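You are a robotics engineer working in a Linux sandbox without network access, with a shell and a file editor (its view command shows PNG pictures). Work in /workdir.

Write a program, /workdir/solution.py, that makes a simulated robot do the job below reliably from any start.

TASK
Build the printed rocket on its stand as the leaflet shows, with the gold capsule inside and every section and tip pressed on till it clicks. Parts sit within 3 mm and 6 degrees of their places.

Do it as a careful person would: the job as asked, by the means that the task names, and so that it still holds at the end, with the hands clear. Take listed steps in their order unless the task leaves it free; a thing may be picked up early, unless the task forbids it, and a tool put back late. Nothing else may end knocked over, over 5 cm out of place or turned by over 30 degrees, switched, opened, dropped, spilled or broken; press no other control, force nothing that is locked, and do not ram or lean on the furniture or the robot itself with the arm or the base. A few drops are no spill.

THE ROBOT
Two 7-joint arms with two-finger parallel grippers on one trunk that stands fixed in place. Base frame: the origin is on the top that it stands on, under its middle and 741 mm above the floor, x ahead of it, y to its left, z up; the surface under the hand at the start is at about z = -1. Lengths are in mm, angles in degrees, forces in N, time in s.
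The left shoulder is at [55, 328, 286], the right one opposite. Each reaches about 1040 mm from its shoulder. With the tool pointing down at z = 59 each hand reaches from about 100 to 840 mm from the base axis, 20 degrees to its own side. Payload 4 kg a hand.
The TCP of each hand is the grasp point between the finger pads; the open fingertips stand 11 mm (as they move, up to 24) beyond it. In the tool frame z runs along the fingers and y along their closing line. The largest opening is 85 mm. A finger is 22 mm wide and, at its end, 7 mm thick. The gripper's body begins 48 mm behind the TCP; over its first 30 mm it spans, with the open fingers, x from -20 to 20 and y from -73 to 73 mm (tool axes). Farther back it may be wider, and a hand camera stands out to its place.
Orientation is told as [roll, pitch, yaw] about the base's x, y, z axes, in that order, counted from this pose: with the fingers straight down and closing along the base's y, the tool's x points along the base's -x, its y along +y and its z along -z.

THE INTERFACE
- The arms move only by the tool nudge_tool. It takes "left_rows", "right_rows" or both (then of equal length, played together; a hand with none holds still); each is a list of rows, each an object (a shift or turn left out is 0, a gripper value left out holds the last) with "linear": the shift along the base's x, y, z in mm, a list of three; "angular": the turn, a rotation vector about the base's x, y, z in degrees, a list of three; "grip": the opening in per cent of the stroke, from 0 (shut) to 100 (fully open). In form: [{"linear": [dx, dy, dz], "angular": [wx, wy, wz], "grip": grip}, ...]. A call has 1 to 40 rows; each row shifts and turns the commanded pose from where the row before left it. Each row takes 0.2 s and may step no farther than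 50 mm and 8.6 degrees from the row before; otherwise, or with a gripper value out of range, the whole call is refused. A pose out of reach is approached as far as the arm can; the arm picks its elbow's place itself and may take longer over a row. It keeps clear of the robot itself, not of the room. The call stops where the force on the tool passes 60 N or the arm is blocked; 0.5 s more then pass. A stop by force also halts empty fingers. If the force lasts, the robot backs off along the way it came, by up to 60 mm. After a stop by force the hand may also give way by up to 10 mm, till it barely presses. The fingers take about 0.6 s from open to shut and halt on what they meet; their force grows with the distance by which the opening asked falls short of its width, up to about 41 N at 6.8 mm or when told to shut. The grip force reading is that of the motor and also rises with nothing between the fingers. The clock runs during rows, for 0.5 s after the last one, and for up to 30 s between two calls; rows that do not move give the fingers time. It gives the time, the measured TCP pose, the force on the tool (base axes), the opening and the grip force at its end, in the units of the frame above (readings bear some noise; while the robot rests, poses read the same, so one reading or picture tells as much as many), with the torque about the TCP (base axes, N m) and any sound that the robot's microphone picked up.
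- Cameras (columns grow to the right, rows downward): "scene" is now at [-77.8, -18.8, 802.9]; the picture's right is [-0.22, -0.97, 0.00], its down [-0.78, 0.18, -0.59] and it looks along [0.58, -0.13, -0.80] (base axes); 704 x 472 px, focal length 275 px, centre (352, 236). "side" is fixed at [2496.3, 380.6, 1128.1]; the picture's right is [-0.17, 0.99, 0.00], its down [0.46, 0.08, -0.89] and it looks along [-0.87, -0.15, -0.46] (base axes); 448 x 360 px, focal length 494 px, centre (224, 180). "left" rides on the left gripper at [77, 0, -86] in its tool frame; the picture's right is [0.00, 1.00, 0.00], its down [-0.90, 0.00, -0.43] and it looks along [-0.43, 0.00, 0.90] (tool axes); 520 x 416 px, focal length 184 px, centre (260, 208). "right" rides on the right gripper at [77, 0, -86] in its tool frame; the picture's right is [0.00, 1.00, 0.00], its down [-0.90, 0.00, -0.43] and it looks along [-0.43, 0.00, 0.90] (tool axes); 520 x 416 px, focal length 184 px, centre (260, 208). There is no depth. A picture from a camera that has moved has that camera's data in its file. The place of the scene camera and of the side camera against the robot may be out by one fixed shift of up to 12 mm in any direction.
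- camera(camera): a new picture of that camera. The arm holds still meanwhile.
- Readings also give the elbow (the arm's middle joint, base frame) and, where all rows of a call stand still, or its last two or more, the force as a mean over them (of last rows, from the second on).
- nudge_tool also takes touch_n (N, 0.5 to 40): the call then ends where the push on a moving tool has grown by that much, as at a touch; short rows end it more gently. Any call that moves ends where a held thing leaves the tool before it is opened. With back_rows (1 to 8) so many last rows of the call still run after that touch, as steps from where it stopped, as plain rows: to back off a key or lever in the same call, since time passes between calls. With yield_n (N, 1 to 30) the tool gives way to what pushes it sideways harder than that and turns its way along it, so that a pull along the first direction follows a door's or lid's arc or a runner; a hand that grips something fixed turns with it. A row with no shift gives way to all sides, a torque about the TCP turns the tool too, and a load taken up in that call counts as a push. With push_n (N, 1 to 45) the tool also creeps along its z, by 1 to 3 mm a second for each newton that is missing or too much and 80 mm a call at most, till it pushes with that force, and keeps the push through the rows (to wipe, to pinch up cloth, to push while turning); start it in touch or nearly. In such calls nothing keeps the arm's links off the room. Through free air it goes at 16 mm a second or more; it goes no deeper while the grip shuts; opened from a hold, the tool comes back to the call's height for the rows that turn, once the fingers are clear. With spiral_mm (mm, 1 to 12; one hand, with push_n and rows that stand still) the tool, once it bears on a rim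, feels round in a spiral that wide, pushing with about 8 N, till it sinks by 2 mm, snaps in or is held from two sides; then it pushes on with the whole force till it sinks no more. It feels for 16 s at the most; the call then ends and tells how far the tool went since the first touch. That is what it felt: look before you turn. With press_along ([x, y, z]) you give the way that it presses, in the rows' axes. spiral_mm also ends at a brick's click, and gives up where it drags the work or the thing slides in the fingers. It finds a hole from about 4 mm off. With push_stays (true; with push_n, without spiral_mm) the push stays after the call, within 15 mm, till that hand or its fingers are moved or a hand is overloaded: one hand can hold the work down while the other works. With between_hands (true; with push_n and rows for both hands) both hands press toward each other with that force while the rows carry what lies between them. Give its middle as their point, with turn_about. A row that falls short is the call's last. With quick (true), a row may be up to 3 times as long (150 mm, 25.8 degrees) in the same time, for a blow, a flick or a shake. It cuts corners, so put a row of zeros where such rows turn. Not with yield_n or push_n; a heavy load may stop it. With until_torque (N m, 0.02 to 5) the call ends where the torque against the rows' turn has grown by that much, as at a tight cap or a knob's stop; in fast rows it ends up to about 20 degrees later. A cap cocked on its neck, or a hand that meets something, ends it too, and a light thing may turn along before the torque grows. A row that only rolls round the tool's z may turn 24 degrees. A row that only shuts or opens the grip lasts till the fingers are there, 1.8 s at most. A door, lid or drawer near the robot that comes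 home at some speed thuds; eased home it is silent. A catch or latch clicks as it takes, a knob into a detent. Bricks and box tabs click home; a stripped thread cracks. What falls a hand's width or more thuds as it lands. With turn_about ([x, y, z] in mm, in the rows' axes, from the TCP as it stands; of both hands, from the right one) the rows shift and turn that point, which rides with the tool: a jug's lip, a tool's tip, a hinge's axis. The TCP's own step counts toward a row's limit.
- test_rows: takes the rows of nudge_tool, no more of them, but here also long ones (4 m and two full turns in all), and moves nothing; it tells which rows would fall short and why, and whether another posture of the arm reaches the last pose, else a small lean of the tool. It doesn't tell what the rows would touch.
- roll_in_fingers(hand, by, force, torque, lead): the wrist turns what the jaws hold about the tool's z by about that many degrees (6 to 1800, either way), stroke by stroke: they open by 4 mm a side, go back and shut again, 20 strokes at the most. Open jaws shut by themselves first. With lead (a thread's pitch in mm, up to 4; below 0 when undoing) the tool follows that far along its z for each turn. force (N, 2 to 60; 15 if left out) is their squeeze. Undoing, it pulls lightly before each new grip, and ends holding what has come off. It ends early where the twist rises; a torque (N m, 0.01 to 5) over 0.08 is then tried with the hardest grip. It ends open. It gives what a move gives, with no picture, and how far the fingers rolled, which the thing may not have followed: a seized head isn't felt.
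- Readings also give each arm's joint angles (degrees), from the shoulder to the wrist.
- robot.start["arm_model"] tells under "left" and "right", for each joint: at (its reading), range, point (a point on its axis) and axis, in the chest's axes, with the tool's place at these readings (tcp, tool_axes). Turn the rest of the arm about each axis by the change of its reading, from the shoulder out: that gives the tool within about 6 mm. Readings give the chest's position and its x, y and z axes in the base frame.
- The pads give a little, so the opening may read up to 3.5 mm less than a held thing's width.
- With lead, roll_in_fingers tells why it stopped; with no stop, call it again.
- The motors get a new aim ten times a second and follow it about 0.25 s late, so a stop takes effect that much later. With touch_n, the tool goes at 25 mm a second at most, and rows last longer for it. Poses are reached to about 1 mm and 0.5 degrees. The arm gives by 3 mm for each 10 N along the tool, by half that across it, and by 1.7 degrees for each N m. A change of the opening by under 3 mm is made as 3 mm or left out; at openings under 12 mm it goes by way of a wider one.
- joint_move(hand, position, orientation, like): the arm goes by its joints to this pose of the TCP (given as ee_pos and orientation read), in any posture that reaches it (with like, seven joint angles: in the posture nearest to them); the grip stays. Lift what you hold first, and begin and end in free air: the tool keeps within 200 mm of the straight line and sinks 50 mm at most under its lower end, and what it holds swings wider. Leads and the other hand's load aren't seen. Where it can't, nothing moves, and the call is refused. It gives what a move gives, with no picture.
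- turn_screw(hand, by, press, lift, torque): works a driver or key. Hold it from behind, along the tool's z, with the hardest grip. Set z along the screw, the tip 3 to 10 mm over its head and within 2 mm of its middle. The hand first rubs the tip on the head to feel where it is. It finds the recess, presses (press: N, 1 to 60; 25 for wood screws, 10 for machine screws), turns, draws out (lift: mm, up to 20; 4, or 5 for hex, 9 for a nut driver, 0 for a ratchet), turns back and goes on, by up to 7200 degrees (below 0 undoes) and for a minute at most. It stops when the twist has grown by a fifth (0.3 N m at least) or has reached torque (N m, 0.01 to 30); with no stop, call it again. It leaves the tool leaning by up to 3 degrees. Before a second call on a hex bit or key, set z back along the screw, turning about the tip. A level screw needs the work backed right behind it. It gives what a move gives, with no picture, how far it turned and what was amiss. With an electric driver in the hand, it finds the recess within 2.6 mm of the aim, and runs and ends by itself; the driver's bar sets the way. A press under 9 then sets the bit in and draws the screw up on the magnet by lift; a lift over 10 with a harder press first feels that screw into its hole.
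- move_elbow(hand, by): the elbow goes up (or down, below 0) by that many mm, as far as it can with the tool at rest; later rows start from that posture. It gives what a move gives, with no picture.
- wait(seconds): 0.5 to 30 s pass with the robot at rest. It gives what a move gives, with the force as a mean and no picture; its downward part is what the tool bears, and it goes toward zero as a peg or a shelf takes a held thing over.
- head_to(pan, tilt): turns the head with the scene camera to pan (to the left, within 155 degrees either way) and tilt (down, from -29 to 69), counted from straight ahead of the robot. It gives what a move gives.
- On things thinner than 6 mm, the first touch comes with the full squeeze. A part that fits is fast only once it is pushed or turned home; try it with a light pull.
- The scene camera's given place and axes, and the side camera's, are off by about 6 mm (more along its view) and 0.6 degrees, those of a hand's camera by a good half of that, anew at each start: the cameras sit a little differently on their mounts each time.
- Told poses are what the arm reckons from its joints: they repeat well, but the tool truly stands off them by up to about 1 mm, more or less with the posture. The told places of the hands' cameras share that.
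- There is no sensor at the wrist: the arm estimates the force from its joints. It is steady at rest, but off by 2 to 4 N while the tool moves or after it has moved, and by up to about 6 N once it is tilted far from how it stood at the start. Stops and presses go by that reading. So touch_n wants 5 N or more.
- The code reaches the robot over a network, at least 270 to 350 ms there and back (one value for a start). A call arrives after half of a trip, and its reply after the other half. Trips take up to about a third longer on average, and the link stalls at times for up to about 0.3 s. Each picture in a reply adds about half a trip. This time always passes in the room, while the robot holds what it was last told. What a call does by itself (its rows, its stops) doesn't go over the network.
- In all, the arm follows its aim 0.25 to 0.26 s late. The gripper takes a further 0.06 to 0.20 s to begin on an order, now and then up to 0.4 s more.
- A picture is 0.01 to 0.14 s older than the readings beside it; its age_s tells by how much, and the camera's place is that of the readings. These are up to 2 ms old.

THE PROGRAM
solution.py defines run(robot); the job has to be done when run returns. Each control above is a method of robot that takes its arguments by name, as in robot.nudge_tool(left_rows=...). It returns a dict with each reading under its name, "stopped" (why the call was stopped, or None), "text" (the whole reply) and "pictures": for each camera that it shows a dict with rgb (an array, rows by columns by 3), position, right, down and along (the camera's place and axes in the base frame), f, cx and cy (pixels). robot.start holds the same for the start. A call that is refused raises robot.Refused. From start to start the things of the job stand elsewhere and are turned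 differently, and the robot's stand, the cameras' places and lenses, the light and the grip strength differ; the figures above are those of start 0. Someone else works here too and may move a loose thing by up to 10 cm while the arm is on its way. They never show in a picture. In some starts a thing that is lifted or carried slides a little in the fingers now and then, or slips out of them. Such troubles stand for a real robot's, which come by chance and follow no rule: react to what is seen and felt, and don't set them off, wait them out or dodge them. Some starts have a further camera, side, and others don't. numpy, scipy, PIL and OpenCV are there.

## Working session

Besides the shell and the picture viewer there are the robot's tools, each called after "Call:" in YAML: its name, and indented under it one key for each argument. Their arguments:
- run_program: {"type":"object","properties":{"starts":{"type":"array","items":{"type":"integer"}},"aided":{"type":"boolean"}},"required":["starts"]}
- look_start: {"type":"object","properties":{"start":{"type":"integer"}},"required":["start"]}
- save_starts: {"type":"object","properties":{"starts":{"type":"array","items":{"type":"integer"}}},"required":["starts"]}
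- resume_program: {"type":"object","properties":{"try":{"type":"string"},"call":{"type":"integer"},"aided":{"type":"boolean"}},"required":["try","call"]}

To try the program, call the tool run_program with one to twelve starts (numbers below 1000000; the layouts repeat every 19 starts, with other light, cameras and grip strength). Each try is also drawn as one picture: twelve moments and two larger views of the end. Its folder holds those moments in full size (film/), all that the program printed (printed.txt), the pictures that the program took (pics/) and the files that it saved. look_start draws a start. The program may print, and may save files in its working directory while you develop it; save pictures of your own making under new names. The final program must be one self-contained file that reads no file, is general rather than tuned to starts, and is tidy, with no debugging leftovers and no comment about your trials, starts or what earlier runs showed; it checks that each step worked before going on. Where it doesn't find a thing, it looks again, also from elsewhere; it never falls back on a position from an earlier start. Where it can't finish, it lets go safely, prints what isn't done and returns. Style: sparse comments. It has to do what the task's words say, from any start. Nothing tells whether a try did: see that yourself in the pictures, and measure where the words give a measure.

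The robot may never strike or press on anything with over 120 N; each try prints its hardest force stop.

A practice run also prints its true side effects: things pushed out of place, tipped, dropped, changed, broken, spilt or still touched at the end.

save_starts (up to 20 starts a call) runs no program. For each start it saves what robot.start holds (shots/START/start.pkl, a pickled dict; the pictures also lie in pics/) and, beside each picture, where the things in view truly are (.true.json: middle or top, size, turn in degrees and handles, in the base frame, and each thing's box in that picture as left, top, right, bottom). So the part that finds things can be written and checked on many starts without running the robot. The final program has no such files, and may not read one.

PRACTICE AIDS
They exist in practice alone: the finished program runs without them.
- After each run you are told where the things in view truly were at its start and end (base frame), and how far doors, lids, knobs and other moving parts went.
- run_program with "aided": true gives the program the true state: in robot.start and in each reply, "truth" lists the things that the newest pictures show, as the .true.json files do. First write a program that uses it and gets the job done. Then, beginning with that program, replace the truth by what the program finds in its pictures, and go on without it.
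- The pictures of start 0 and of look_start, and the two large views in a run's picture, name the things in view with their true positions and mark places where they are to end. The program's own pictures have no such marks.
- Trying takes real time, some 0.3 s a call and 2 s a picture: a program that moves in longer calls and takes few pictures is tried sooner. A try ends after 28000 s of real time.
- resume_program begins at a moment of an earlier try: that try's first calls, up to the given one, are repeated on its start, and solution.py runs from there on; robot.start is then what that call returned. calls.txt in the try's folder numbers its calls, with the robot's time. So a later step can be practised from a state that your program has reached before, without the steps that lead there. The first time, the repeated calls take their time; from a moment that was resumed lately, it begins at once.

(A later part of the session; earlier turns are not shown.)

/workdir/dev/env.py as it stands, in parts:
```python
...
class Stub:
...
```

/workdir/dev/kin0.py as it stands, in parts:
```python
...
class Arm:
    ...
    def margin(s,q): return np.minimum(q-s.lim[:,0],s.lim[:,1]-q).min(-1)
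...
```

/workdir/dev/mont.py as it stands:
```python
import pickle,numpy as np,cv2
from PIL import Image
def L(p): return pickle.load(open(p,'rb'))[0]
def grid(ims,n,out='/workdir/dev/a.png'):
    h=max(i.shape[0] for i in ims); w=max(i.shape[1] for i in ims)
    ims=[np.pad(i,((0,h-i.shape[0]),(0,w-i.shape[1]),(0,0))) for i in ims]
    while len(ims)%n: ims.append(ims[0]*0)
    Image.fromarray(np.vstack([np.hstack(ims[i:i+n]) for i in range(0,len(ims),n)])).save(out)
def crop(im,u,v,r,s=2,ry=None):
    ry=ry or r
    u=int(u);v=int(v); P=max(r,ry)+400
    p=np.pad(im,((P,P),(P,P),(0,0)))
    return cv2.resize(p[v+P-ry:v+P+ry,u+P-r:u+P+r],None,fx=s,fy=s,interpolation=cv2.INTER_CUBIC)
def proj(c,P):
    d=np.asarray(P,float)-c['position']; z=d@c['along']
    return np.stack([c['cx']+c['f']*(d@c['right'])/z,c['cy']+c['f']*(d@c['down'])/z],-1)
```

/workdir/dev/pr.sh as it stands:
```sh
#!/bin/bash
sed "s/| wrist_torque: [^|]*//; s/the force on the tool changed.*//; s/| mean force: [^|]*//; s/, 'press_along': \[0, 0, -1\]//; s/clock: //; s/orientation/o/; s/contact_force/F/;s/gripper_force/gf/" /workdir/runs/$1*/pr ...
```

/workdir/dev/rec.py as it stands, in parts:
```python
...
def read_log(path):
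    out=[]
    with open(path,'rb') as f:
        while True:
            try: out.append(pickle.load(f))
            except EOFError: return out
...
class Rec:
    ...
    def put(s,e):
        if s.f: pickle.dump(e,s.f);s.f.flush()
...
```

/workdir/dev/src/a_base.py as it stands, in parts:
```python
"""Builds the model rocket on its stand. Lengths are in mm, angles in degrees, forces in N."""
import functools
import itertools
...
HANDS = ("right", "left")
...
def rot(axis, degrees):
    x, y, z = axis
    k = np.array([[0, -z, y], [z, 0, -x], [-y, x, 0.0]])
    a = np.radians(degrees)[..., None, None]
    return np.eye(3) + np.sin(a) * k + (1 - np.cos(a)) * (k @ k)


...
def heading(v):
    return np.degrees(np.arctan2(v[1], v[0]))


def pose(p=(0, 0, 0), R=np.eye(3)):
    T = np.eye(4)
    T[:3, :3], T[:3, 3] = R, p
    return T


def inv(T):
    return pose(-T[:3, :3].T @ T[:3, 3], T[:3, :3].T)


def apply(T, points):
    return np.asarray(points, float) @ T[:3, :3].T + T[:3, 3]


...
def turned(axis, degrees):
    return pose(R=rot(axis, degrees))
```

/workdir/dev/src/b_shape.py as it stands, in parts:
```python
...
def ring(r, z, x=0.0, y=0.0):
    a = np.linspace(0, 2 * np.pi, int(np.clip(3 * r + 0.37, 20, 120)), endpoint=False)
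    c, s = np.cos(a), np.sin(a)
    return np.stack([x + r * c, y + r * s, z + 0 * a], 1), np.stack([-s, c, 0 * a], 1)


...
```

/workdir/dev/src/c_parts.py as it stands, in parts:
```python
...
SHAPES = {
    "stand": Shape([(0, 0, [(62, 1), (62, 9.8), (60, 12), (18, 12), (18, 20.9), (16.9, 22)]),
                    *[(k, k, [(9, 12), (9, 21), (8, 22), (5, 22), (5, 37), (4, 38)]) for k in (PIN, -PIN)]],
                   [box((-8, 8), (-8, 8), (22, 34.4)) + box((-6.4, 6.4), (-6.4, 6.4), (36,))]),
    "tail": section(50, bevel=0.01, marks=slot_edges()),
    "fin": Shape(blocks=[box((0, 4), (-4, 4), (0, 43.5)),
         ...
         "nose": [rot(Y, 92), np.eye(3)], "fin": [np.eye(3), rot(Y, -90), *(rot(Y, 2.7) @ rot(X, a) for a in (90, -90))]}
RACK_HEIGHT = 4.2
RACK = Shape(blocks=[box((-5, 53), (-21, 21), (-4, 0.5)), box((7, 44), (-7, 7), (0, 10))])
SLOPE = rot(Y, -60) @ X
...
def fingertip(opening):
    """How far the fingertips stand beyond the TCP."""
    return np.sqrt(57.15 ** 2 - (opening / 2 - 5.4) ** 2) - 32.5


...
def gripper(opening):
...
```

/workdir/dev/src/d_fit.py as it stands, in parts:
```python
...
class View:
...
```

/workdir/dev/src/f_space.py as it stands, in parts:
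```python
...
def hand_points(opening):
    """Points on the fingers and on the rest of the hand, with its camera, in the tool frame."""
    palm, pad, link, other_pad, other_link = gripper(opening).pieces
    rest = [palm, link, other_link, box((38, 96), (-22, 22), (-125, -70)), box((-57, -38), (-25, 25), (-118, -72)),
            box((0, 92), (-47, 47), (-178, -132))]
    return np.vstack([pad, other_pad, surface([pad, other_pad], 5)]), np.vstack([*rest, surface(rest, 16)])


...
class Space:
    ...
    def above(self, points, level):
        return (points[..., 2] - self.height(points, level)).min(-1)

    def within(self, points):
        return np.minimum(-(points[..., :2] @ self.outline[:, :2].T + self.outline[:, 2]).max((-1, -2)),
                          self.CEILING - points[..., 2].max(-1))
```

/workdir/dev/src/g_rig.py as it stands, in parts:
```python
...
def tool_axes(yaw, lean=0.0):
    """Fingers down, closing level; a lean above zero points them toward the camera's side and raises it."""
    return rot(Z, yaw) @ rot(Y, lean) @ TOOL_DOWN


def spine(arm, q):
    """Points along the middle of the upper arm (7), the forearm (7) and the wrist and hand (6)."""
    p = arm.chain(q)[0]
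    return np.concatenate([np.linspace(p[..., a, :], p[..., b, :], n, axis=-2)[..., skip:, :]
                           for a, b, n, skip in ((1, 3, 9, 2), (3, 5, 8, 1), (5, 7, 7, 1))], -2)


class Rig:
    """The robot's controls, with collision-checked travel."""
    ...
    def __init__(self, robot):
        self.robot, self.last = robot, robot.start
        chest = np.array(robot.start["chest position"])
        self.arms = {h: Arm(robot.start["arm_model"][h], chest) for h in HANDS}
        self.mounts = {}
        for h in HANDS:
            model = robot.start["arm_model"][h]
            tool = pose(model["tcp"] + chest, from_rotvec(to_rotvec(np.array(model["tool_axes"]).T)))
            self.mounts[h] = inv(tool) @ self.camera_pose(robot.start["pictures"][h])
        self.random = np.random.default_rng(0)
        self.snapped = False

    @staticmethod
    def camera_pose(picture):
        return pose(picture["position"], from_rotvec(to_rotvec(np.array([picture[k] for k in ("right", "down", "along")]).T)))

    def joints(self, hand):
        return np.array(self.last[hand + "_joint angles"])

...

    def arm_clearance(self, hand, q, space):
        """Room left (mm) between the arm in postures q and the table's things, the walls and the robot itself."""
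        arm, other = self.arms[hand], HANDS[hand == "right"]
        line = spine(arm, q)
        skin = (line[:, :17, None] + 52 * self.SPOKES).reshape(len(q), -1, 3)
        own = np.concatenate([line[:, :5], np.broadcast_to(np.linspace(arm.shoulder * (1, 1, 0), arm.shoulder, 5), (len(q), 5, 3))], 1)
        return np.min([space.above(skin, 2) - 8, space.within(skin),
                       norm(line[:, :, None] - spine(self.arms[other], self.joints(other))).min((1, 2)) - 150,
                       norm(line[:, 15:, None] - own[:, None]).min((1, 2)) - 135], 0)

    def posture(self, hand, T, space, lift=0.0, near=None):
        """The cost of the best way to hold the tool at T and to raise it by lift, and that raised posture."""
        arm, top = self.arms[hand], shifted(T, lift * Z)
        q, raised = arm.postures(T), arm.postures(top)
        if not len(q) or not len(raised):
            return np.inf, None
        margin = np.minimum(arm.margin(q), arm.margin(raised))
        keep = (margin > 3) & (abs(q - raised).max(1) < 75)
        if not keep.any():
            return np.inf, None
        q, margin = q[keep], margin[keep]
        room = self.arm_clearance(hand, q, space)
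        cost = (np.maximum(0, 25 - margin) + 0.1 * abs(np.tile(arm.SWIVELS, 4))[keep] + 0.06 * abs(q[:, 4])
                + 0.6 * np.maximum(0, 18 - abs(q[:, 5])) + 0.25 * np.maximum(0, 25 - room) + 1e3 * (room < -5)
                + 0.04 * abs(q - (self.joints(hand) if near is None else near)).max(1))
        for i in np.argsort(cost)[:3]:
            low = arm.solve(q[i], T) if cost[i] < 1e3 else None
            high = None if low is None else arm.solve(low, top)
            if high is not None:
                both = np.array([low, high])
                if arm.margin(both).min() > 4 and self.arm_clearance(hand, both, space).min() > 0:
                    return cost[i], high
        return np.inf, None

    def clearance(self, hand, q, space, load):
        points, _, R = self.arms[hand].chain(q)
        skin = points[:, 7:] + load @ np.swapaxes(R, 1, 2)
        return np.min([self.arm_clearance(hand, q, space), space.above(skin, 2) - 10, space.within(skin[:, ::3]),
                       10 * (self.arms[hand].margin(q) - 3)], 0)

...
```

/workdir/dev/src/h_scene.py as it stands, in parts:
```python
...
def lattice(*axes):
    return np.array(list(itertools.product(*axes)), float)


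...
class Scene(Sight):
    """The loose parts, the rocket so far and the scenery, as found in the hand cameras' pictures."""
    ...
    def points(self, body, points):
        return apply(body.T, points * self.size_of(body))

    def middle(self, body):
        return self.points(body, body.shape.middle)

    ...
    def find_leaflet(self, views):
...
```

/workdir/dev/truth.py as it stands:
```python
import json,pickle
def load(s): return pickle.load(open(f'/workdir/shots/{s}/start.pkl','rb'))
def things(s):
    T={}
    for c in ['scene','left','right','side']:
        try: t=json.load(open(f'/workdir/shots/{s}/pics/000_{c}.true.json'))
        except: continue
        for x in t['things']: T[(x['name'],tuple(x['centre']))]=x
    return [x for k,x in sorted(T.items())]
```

```bash
cd /workdir/dev; python3 - <<'E'
p='src/g_rig.py';s=open(p).read()
s=s.replace('''        self.snapped = False

''','''        self.snapped, self.parked = False, {}

''',1)
s=s.replace('''    def arm_clearance(self, hand, q, space):
        """Room left (mm) between the arm in postures q and the table's things, the walls and the robot itself."""
        arm, other = self.arms[hand], HANDS[hand == "right"]
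''','''    def other_spine(self, hand, parked):
        other = HANDS[hand == "right"]
        return spine(self.arms[other], self.parked[other] if parked and other in self.parked else self.joints(other))

    def arm_clearance(self, hand, q, space, parked=True):
        """Room left (mm) between the arm in postures q and the table's things, the walls and the robot itself."""
        arm = self.arms[hand]
''')
s=s.replace("spine(self.arms[other], self.joints(other))).min((1, 2)) - 150","self.other_spine(hand, parked)).min((1, 2)) - 160")
s=s.replace('''        keep = (margin > 3) & (abs(q - raised).max(1) < 75)
''','''        keep = (margin > 3) & (abs(q - raised).max(1) < 75) & (q[:, 1] * self.joints(hand)[1] > 0)
''')
s=s.replace('''        q, margin = q[keep], margin[keep]
        room = self.arm_clearance(hand, q, space)
''','''        q, margin = q[keep], margin[keep]
        room = np.minimum(self.arm_clearance(hand, q, space), self.arm_clearance(hand, raised[keep], space))
''')
s=s.replace('''        return np.min([self.arm_clearance(hand, q, space), space.above(skin, 2) - 10, space.within(skin[:, ::3]),
                       10 * (self.arms[hand].margin(q) - 3)], 0)''','''        return np.min([self.arm_clearance(hand, q, space, False), space.headroom(skin), space.within(skin[:, ::3]),
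                       10 * (self.arms[hand].margin(q) - 3)], 0)''')
open(p,'w').write(s)
p='src/f_space.py';s=open(p).read()
s=s.replace('''    def within(self''','''    def headroom(self, points):
        """Height to spare for travel, which passes over any loose part wherever it may have been put."""
        return np.minimum(self.above(points, 2) - 10, points[..., 2].min(-1) - self.floor - 84)

    def within(self''')
open(p,'w').write(s)
p='src/c_parts.py';s=open(p).read()
s=s.replace('RACK_HEIGHT = 4.2\n','''# Per part: the top of the flank that can be held, and how much of that flank has to stay free to seat it.
FLANKS = {"tail": (50, 26), "collar": (13, 1.5), "tank": (36, 10), "band": (13, 1.5), "cabin": (26, 4),
          "booster": (62, 48), "capsule": (19, 10), "tip": (13, 0), "nose": (22, 1.5), "fin": (43.5, 17)}
RACK_HEIGHT = 4.2
''')
open(p,'w').write(s)
E
cat > src/i_plan.py <<'E'


# ---------------------------------------------------------------- planning grasps

Hold = collections.namedtuple("Hold", "axes width contact cost")
Transfer = collections.namedtuple("Transfer", "cost hand grasp width opening source target over_source over_target")


def holds(kind, scale, seating):
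    """Ways to hold a part: the tool's axes in the part's frame, the width and the points that the pads may bear on."""
    shape, top = SHAPES[kind], FLANKS[kind][0]
    if kind == "fin":
        face = lattice(range(12, 46, 4), [0], range(1, 43, 2))
        face = face[face[:, 2] < 60 - 0.9 * face[:, 0]]
        sides = [(rot(Z, a), 4, face, 0) for a in (0, 180)]
        sides += [(rot(Z, a), 46.5, lattice([23.25], [0], range(1, 20)), 20) for a in (90, 270) if not seating]
    else:
        line = lattice([0], [0], np.arange(0.5, top))
        sides = [(rot(Z, a), 2 * shape.high[0], line, 0) for a in ((22.5, 45, 67.5) if kind == "tail" else (0,))]
        if not seating and kind != "tip":
            sides += [(rot(X, a), shape.high[2], ring(3, shape.middle[2])[0], 25) for a in (90, -90)]
    for R, width, contact, cost in sides:
        for lean in [0] if abs(R[2, 2]) < 0.5 and kind != "tail" else np.arange(-180, 180, 5 if kind == "tip" else 7.5):
            yield Hold(R @ tool_axes(0, lean), width * scale, contact * scale, cost)


def place_pads(kind, hold, scale, opening, planes, seating):
    """The grasp that covers most of the contact while the pads keep above the planes (normal, height), and its cost."""
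    R, end = hold.axes, fingertip(hold.width)
    contact = hold.contact @ R
    origins = lattice(np.arange(-10, np.ptp(contact[:, 0]) + 10.1) + contact[:, 0].min(), [contact[:, 1].mean()],
                      np.arange(0, np.ptp(contact[:, 2]) + 10, 0.5) + contact[:, 2].min() - end)
    pads = np.vstack([gripper(round(w)).pieces[i] for w in (hold.width, opening) for i in (1, 3)])
    if kind == "fin" and hold.width < 10:
        planes = [*planes, (X, 11.5 * scale), (Z, 15 * scale)]
    elif kind == "capsule" and seating:
        planes = [*planes, (Z, 8 * scale)]
    for normal, height in planes:
        origins = origins[origins @ R.T @ normal + (pads @ R.T @ normal).min() >= height]
    origins = origins[(SHAPES[kind].corners @ R[:, 2]).min() * scale - origins[:, 2] > -42]

    def depth(points):
        q = points - origins[:, None]
        return np.minimum(11 - abs(q[..., 0]), np.minimum(end - q[..., 2], q[..., 2] - end + 30))

    if seating and kind != "fin":
        free = lattice((-3, 0, 3), [0], FLANKS[kind][1] * scale - np.arange(0, 20, 2))
        origins = origins[depth(free @ rot(Z, heading(R[:, 1]) - 90).T @ R).max(1, initial=-1) <= 0]
    if not len(origins):
        return None, np.inf
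    inside = np.clip(depth(contact), 0, 7) / 7
    cover = inside.sum(1) * (0.5 if kind == "fin" and hold.width < 10 else 1)
    centre = inside @ contact / np.maximum(inside.sum(1), 1e-6)[:, None] - origins
    cost = 60 / np.clip(cover, 0.01, 17) + 0.05 * abs(centre[:, 0]) + 0.02 * (end - centre[:, 2])
    best = cost.argmin()
    return (pose(R @ origins[best], R), cost[best]) if cover[best] > 1.5 else (None, np.inf)


def slant(R):
    """What it costs to work with the tool's axes R: leaning, and above all closing off the level."""
    lean, roll = np.degrees(np.arccos(np.clip(-R[2, 2], -1, 1))), np.degrees(np.arcsin(min(1, abs(R[2, 1]))))
    return 0.012 * lean ** 2 + 0.2 * lean + roll if lean < 62 and roll < 31 else np.inf


def copies(kind, T):
    """The poses in which the part looks the same."""
    return [T @ turned(Z, spin) for spin in range(0, 360, {"fin": 360, "tail": 90}.get(kind, 15))]


class Planner:
    """Chooses the hand, the grasp and the postures that take a part from where it is to where it goes."""

    def __init__(self, rig, space, scale, handicaps):
        self.rig, self.space, self.scale, self.handicaps, self.rated = rig, space, scale, handicaps, {}

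    def load(self, kind, grasp):
        return apply(inv(grasp), SHAPES[kind].corners[::3 if kind != "fin" else 1] * self.scale)

    def rate(self, hand, T, opening, load=np.zeros((0, 3))):
        """The cost of coming straight down to the tool pose T, and the posture to start that from."""
        key = hand, round(opening), len(load), *np.round(T[:3] * (30, 30, 30, 1)).ravel()
        if key not in self.rated:
            self.rated[key] = np.inf, None
            space = self.space
            fingers, rest = (apply(T, points) for points in hand_points(round(opening)))
            if space.above(fingers, 0) > 0.3 and space.above(rest, 1) > 3 and space.within(rest) > 0:
                everything = np.vstack([fingers, rest, apply(T, load)])
                lift = max(5 - space.headroom(everything), 30 - space.above(everything, 2), 0)
                cost, q = self.rig.posture(hand, T, space, lift)
                tight = 8 * (space.above(fingers, 1) < 0) + 3 * (space.above(fingers, 2) < 0)
                self.rated[key] = cost + tight + np.clip(12 - space.above(rest, 2), 0, 12), q
        return self.rated[key]

    def best(self, hand, options, opening, load=np.zeros((0, 3)), limit=np.inf):
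        """The cheapest of the options (cost, tool pose): its whole cost, its pose and the posture over it."""
        found = limit, None, None
        for extra, T in sorted(options, key=lambda option: option[0]):
            if extra < found[0]:
                cost, q = self.rate(hand, T, opening, load)
                found = min(found, (extra + cost, T, q), key=lambda f: f[0])
        return found

    def transfer(self, body, targets, seating, enough=0.0):
        kind, ways = body.kind, []
        sources, targets = copies(kind, body.T), [copy for T in targets for copy in copies(kind, T)]
        for hold in holds(kind, self.scale, seating):
            places = [(slant(R), T) for T in targets for R in [T[:3, :3] @ hold.axes] if R[2, 2] < -0.47 and abs(R[2, 1]) < 0.1]
            picks = collections.defaultdict(list)
            for T in sources if places else ():
                if slant(T[:3, :3] @ hold.axes) < np.inf:
                    picks[tuple(np.round(T[2, :3], 1))].append((slant(T[:3, :3] @ hold.axes), T))
            ways += [(hold.cost + group[0][0] + places[0][0], hold, group, places) for group in picks.values()]
        best = None
        for least, hold, picks, places in sorted(ways, key=lambda way: way[0]):
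            if best and best.cost < max(least + 8, enough):
                break
            opening = min(85, max(20, hold.width + 12 + 20 * abs(picks[0][1][2, :3] @ hold.axes[:, 1])))
            planes = [(T[2, :3], (SHAPES[kind].corners @ T[2, :3]).min() * self.scale + (0.8 if kind == "fin" else 1.8))
                      for _, T in (picks[0], places[0])[:2 - seating]]
            grasp, cost = place_pads(kind, hold, self.scale, opening, planes, seating)
            for hand in self.handicaps if grasp is not None else ():
                spent, load = cost + hold.cost + self.handicaps[hand], self.load(kind, grasp)
                limit = (best.cost if best else np.inf) - spent
                first, G, over_source = self.best(hand, [(c, T @ grasp) for c, T in picks], opening, load, limit - places[0][0])
                if G is not None:
                    then, W, over_target = self.best(hand, [(c, T @ grasp) for c, T in places], hold.width + 10, load, limit - first)
                    if W is not None:
                        best = Transfer(spent + first + then, hand, grasp, hold.width, opening, G, W, over_source, over_target)
        return best
E
sed -i 's/^import functools/import collections\nimport functools/' src/a_base.py
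cat > t3.py <<'E'
exec(open('env.py').read());exec(open('fake.py').read());exec(open('dbg.py').read())
import sys
LEAF={0:(478,178,92),2:(622,152,91),3:(430,141,90),4:(530,275,88),5:(405,111,95),6:(576,166,100),8:(523,198,103)}
def scene_leaflet(n):
    st=load(n);c=st['pictures']['scene'];v=View('right',c,Rig.camera_pose(c),85);S=Scene({'right':np.eye(4)},[]);S.covered=lambda v,b:np.zeros(v.size[::-1],bool)
    rig=Rig(Stub(st));V=[v]*2
    for h in HANDS+('side',):
        if h in st['pictures']: V.append(View('right',st['pictures'][h],Rig.camera_pose(st['pictures'][h]),85))
    S.find_leaflet(V);return (*S.leaflet[0].p[:2],heading(S.leaflet[0].T[:3,0])) if S.leaflet else None
print({n:tuple(int(x) for x in (scene_leaflet(n) or (0,))) for n in range(19)},LEAF)
E
OMP_NUM_THREADS=1 python3 t3.py
```

```text
{0: (460, 172, 91), 1: (543, 154, 87), 2: (616, 141, 90), 3: (428, 138, 90), 4: (531, 272, 88), 5: (421, 109, 96), 6: (563, 160, 100), 7: (465, 206, 94), 8: (524, 203, 103), 9: (527, 215, 106), 10: (426, 113, 87), 11: (587, 116, 84), 12: (507, 144, 95), 13: (662, 125, 91), 14: (540, 88, 90), 15: (538, 22, -5), 16: (531, -125, 7), 17: (580, 197, 94), 18: (491, 119, 90)} {0: (478, 178, 92), 2: (622, 152, 91), 3: (430, 141, 90), 4: (530, 275, 88), 5: (405, 111, 95), 6: (576, 166, 100), 8: (523, 198, 103)}
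```

```bash
cd /workdir/dev; ./pr.sh 007 260 | sed -n 8,32p; ./pr.sh 008 260 | sed -n 12,26p; python3 -c "
exec(open('env.py').read())
L=read_log('../runs/010_start0/log.pkl');print({k:v for k,v in L[1][2].items() if k not in('text',) and not k.startswith('right')})
c=pickle.load(open('../runs/007_start15/v9.pkl','rb'))[1];print([k for k in c])"
```

```text
off [-0.98  0.33 49.14] rim 112.51547119632784
   {'touch_n': 6} 205.1 | ee_pos: [261.4, 118.2, 107.7] | o: [0.2, -0.1, -116.3] | F: [1.0, -0.5, -0.3] | opening: 4.3 | gf: 37.0
off [-0.01 -2.06 47.55] rim 112.51547119632784
   {'touch_n': 6} 210.0 | ee_pos: [263.3, 118.9, 112.0] | o: [0.1, -0.1, -116.6] | F: [0.6, -0.2, -0.3] | opening: 4.3 | gf: 37.3 | stopped in row 7 (right hand): 
   {'push_n': 10, 'spiral_mm': 3} 216.7 | ee_pos: [261.2, 119.4, 64.7] | o: [0.0, -1.4, -116.5] | F: [2.1, -1.9, 1.1] | opening: 4.3 | gf: 36.6 | the right tool went since the first touch: [-2.1, 0.5, -47.2] | stopped in row 3 (right hand): it sank and bears a
   {'touch_n': 12} 218.5 | ee_pos: [261.2, 119.8, 64.6] | o: [-0.1, -1.4, -116.5] | F: [0.8, -1.6, 0.3] | opening: 4.3 | gf: 37.6 | stopped in row 4 (right hand): 
===== collar
   jm dq 147 dt 11.4 minz 186 err 0.4 None
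collar [289.47 213.73  -7.71] yaw -0.0 tilt 0.0 score 0.76
46.8
   jm dq 35 dt 3.3 minz 183 err 1.6 None
slip [-0.02 -0.16  0.13] collar [-0.04  0.04 24.14] yaw -120.1 tilt 179.9 score 0.68 tail [243.84  83.15  16.1 ] yaw 153.6 tilt 0.0 score 0.83
seat z of tcp 93.38098467830308
   {'touch_n': 6} 250.3 | ee_pos: [244.4, 83.7, 94.4] | o: [-0.1, -0.1, 59.9] | F: [0.8, -2.0, 0.0] | opening: 46.8 | gf: 40.9 | stopped in row 9 (right hand): 
   {'push_n': 10} 252.0 | ee_pos: [244.5, 84.0, 94.2] | o: [-0.1, -0.1, 59.9] | F: [-1.8, -4.5, 10.8] | opening: 46.8 | gf: 40.5
   {'push_n': 20} 253.6 | ee_pos: [244.0, 83.8, 93.1] | o: [-0.1, -0.2, 60.0] | F: [-2.7, -6.1, 19.7] | opening: 46.8 | gf: 40.3 | heard: snap
   {'push_n': 30} 255.3 | ee_pos: [244.3, 84.6, 90.0] | o: [-0.2, -0.5, 60.0] | F: [-0.7, -6.6, 27.3] | opening: 46.8 | gf: 40.9
   {'push_n': 40} 256.9 | ee_pos: [244.3, 84.8, 89.9] | o: [-0.1, -0.5, 60.0] | F: [-1.6, -10.7, 41.7] | opening: 46.8 | gf: 40.9
   {} 261.2 | ee_pos: [245.7, 84.1, 131.6] | o: [-0.1, -0.1, 60.0] | F: [1.7, -2.1, -0.7] | opening: 58.3 | gf: 0.2
collar [244.07  83.76  69.07] yaw 0.0 tilt 0.2 score 0.69 seat [244.31  83.9   69.25]
===== booster
   jm dq 91 dt 5.4 minz 192 err 3.6 None
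booster [ 429.35 -170.81   -7.71] yaw -0.0 tilt 0.0 score 0.80
23.2
Traceback (most recent call last):
v 1 slip [ 0.03 -0.24 -0.15] [ 0.09 -0.42  0.  ] 0.7236558769267049 stand [243.95  83.48  -7.68] yaw -116.0 tilt 0.0 score 0.81
seat tcp [257.54  44.13  94.12]
   {'touch_n': 6} 305.1 | ee_pos: [257.7, 44.3, 94.6] | o: [0.1, 0.6, -71.0] | F: [1.8, 0.2, 1.9] | opening: 23.2 | gf: 41.0 | stopped in row 15 (right hand): 
   {'push_n': 10} 306.8 | ee_pos: [257.7, 44.4, 94.6] | o: [0.1, 0.5, -71.0] | F: [0.6, -1.9, 10.3] | opening: 23.2 | gf: 40.5
   {'push_n': 20} 308.4 | ee_pos: [257.6, 44.5, 94.6] | o: [0.2, 0.5, -71.0] | F: [-0.7, -4.7, 21.0] | opening: 23.2 | gf: 41.0
booster [257.18  44.53  15.46] yaw 0.0 tilt 0.2 score 0.74 seat [257.24  44.67  15.71]
===== booster
   jm dq 25 sink 0 minz 206 dev 12 dt 2.2 err 4.5 
booster [ 202.62 -129.89   -7.71] yaw 0.0 tilt 0.0 score 0.80
23.2
   jm dq 36 sink 0 minz 184 dev 27 dt 2.7 err 1.2 
v 5 slip [ 1.11 -0.03 -1.79] [-0.12 -0.16 -0.  ] 0.7522870362561456 stand [243.92  83.18  -7.69] yaw -116.0 tilt 0.0 score 0.74
seat tcp [231.2  120.62  92.53]
{'stopped': None, 'clock': 1.3, 'left_ee_pos': [373.3, 335.6, 330.2], 'left_orientation': [0.1, -0.2, 0.0], 'left_contact_force': [-0.8, -0.4, -1.0], 'left_wrist_torque': [0.1, -0.2, 0.13], 'left_opening': 85.2, 'left_gripper_force': 0.1, 'left_joint angles': [-110.4, -23.5, -79.1, 100.0, -23.2, 84.9, -145.6], 'left_elbow': [110.9, 163.8, 669.0], "left joints allow a turn about the tool's z of": [340.0, -70.0], 'chest position': [0.1, 0.1, 285.7], 'chest axes': [[1.0, 0.0, 0.0], [0.0, 1.0, 0.0], [0.0, 0.0, 1.0]], 'head pan, tilt': [-12.9, 53.5], 'truth': [{'name': 'rocket stand', 'centre': [695.0, 85.0, 19.0], 'size': [134.0, 134.0, 41.0], 'yaw': 10.0, 'tilt': 0, 'foot_top_z': [-1.0,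 40.0]}, {'name': 'tail section', 'centre': [522.0, -209.0, 30.0], 'size': [47.0, 47.0, 63.0], 'yaw': -65.0, 'tilt': 0, 'foot_top_z': [-1.0, 61.0]}, {'name': 'fin', 'centre': [230.0, -78.0, 27.0], 'size': [50.0, 9.0, 47.0], 'yaw': -16.0, 'tilt': 0, 'foot_top_z': [3.0, 50.0]}, {'name': 'fin', 'centre': [240.0, -41.0, 27.0], 'size': [50.0, 9.0, 47.0], 'yaw': -16.0, 'tilt': 0, 'foot_top_z': [3.0, 50.0]}, {'name': 'fin', 'centre': [251.0, -4.0, 27.0], 'size': [50.0, 9.0, 47.0], 'yaw': -16.0, 'tilt': 0, 'foot_top_z': [3.0, 50.0]}, {'name': 'fin', 'centre': [261.0, 34.0, 27.0], 'size': [50.0, 9.0, 47.0], 'yaw': -16.0, 'tilt': 0, 'foot_top_z': [3.0, 50.0]}, {'name': 'capsule', 'centre': [674.0, -162.0, 12.0], 'size': [16.0, 16.0, 26.0], 'yaw': 90.0, 'tilt': 0, 'foot_top_z': [-1.0, 25.0]}, {'name': 'booster', 'centre': [626.0, -226.0, 36.0], 'size': [24.0, 24.0, 74.0], 'yaw': 107.0, 'tilt': 0, 'foot_top_z': [-1.0, 73.0]}, {'name': 'booster', 'centre': [781.0, -78.0, 36.0], 'size': [24.0, 24.0, 74.0], 'yaw': 169.0, 'tilt': 0, 'foot_top_z': [-1.0, 73.0]}, {'name': 'collar', 'centre': [351.0, 100.0, 10.0], 'size': [47.0, 47.0, 23.0], 'yaw': -167.0, 'tilt': 0, 'foot_top_z': [-1.0, 21.0]}, {'name': 'tank section', 'centre': [599.0, -101.0, 23.0], 'size': [47.0, 47.0, 47.0], 'yaw': 53.0, 'tilt': 0, 'foot_top_z': [-1.0, 46.0]}, {'name': 'band', 'centre': [849.0, 145.0, 10.0], 'size': [47.0, 47.0, 23.0], 'yaw': 7.0, 'tilt': 0, 'foot_top_z': [-1.0, 21.0]}, {'name': 'cabin section', 'centre': [947.0, 133.0, 17.0], 'size': [47.0, 47.0, 37.0], 'yaw': -56.0, 'tilt': 0, 'foot_top_z': [-1.0, 36.0]}, {'name': 'nose cone', 'centre': [530.0, 30.0, 21.0], 'size': [47.0, 45.0, 60.0], 'yaw': 5.0, 'tilt': 92, 'foot_top_z': [-3.0, 45.0]}, {'name': 'booster tip', 'centre': [477.0, -127.0, 9.0], 'size':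 [24.0, 24.0, 29.0], 'yaw': 41.0, 'tilt': 114, 'foot_top_z': [-10.0, 28.0]}, {'name': 'booster tip', 'centre': [379.0, -140.0, 9.0], 'size': [24.0, 24.0, 29.0], 'yaw': -89.0, 'tilt': 114, 'foot_top_z': [-10.0, 28.0]}], 'pictures': {}}
['stopped', 'text', 'clock', 'left_ee_pos', 'left_orientation', 'left_contact_force', 'left_mean force', 'left_wrist_torque', 'left_opening', 'left_gripper_force', 'left_joint angles', 'left_elbow', 'right_ee_pos', 'right_orientation', 'right_contact_force', 'right_mean force', 'right_wrist_torque', 'right_opening', 'right_gripper_force', 'right_joint angles', 'right_elbow', "right joints allow a turn about the tool's z of", 'chest position', 'chest axes', 'head pan, tilt', 'truth']
```

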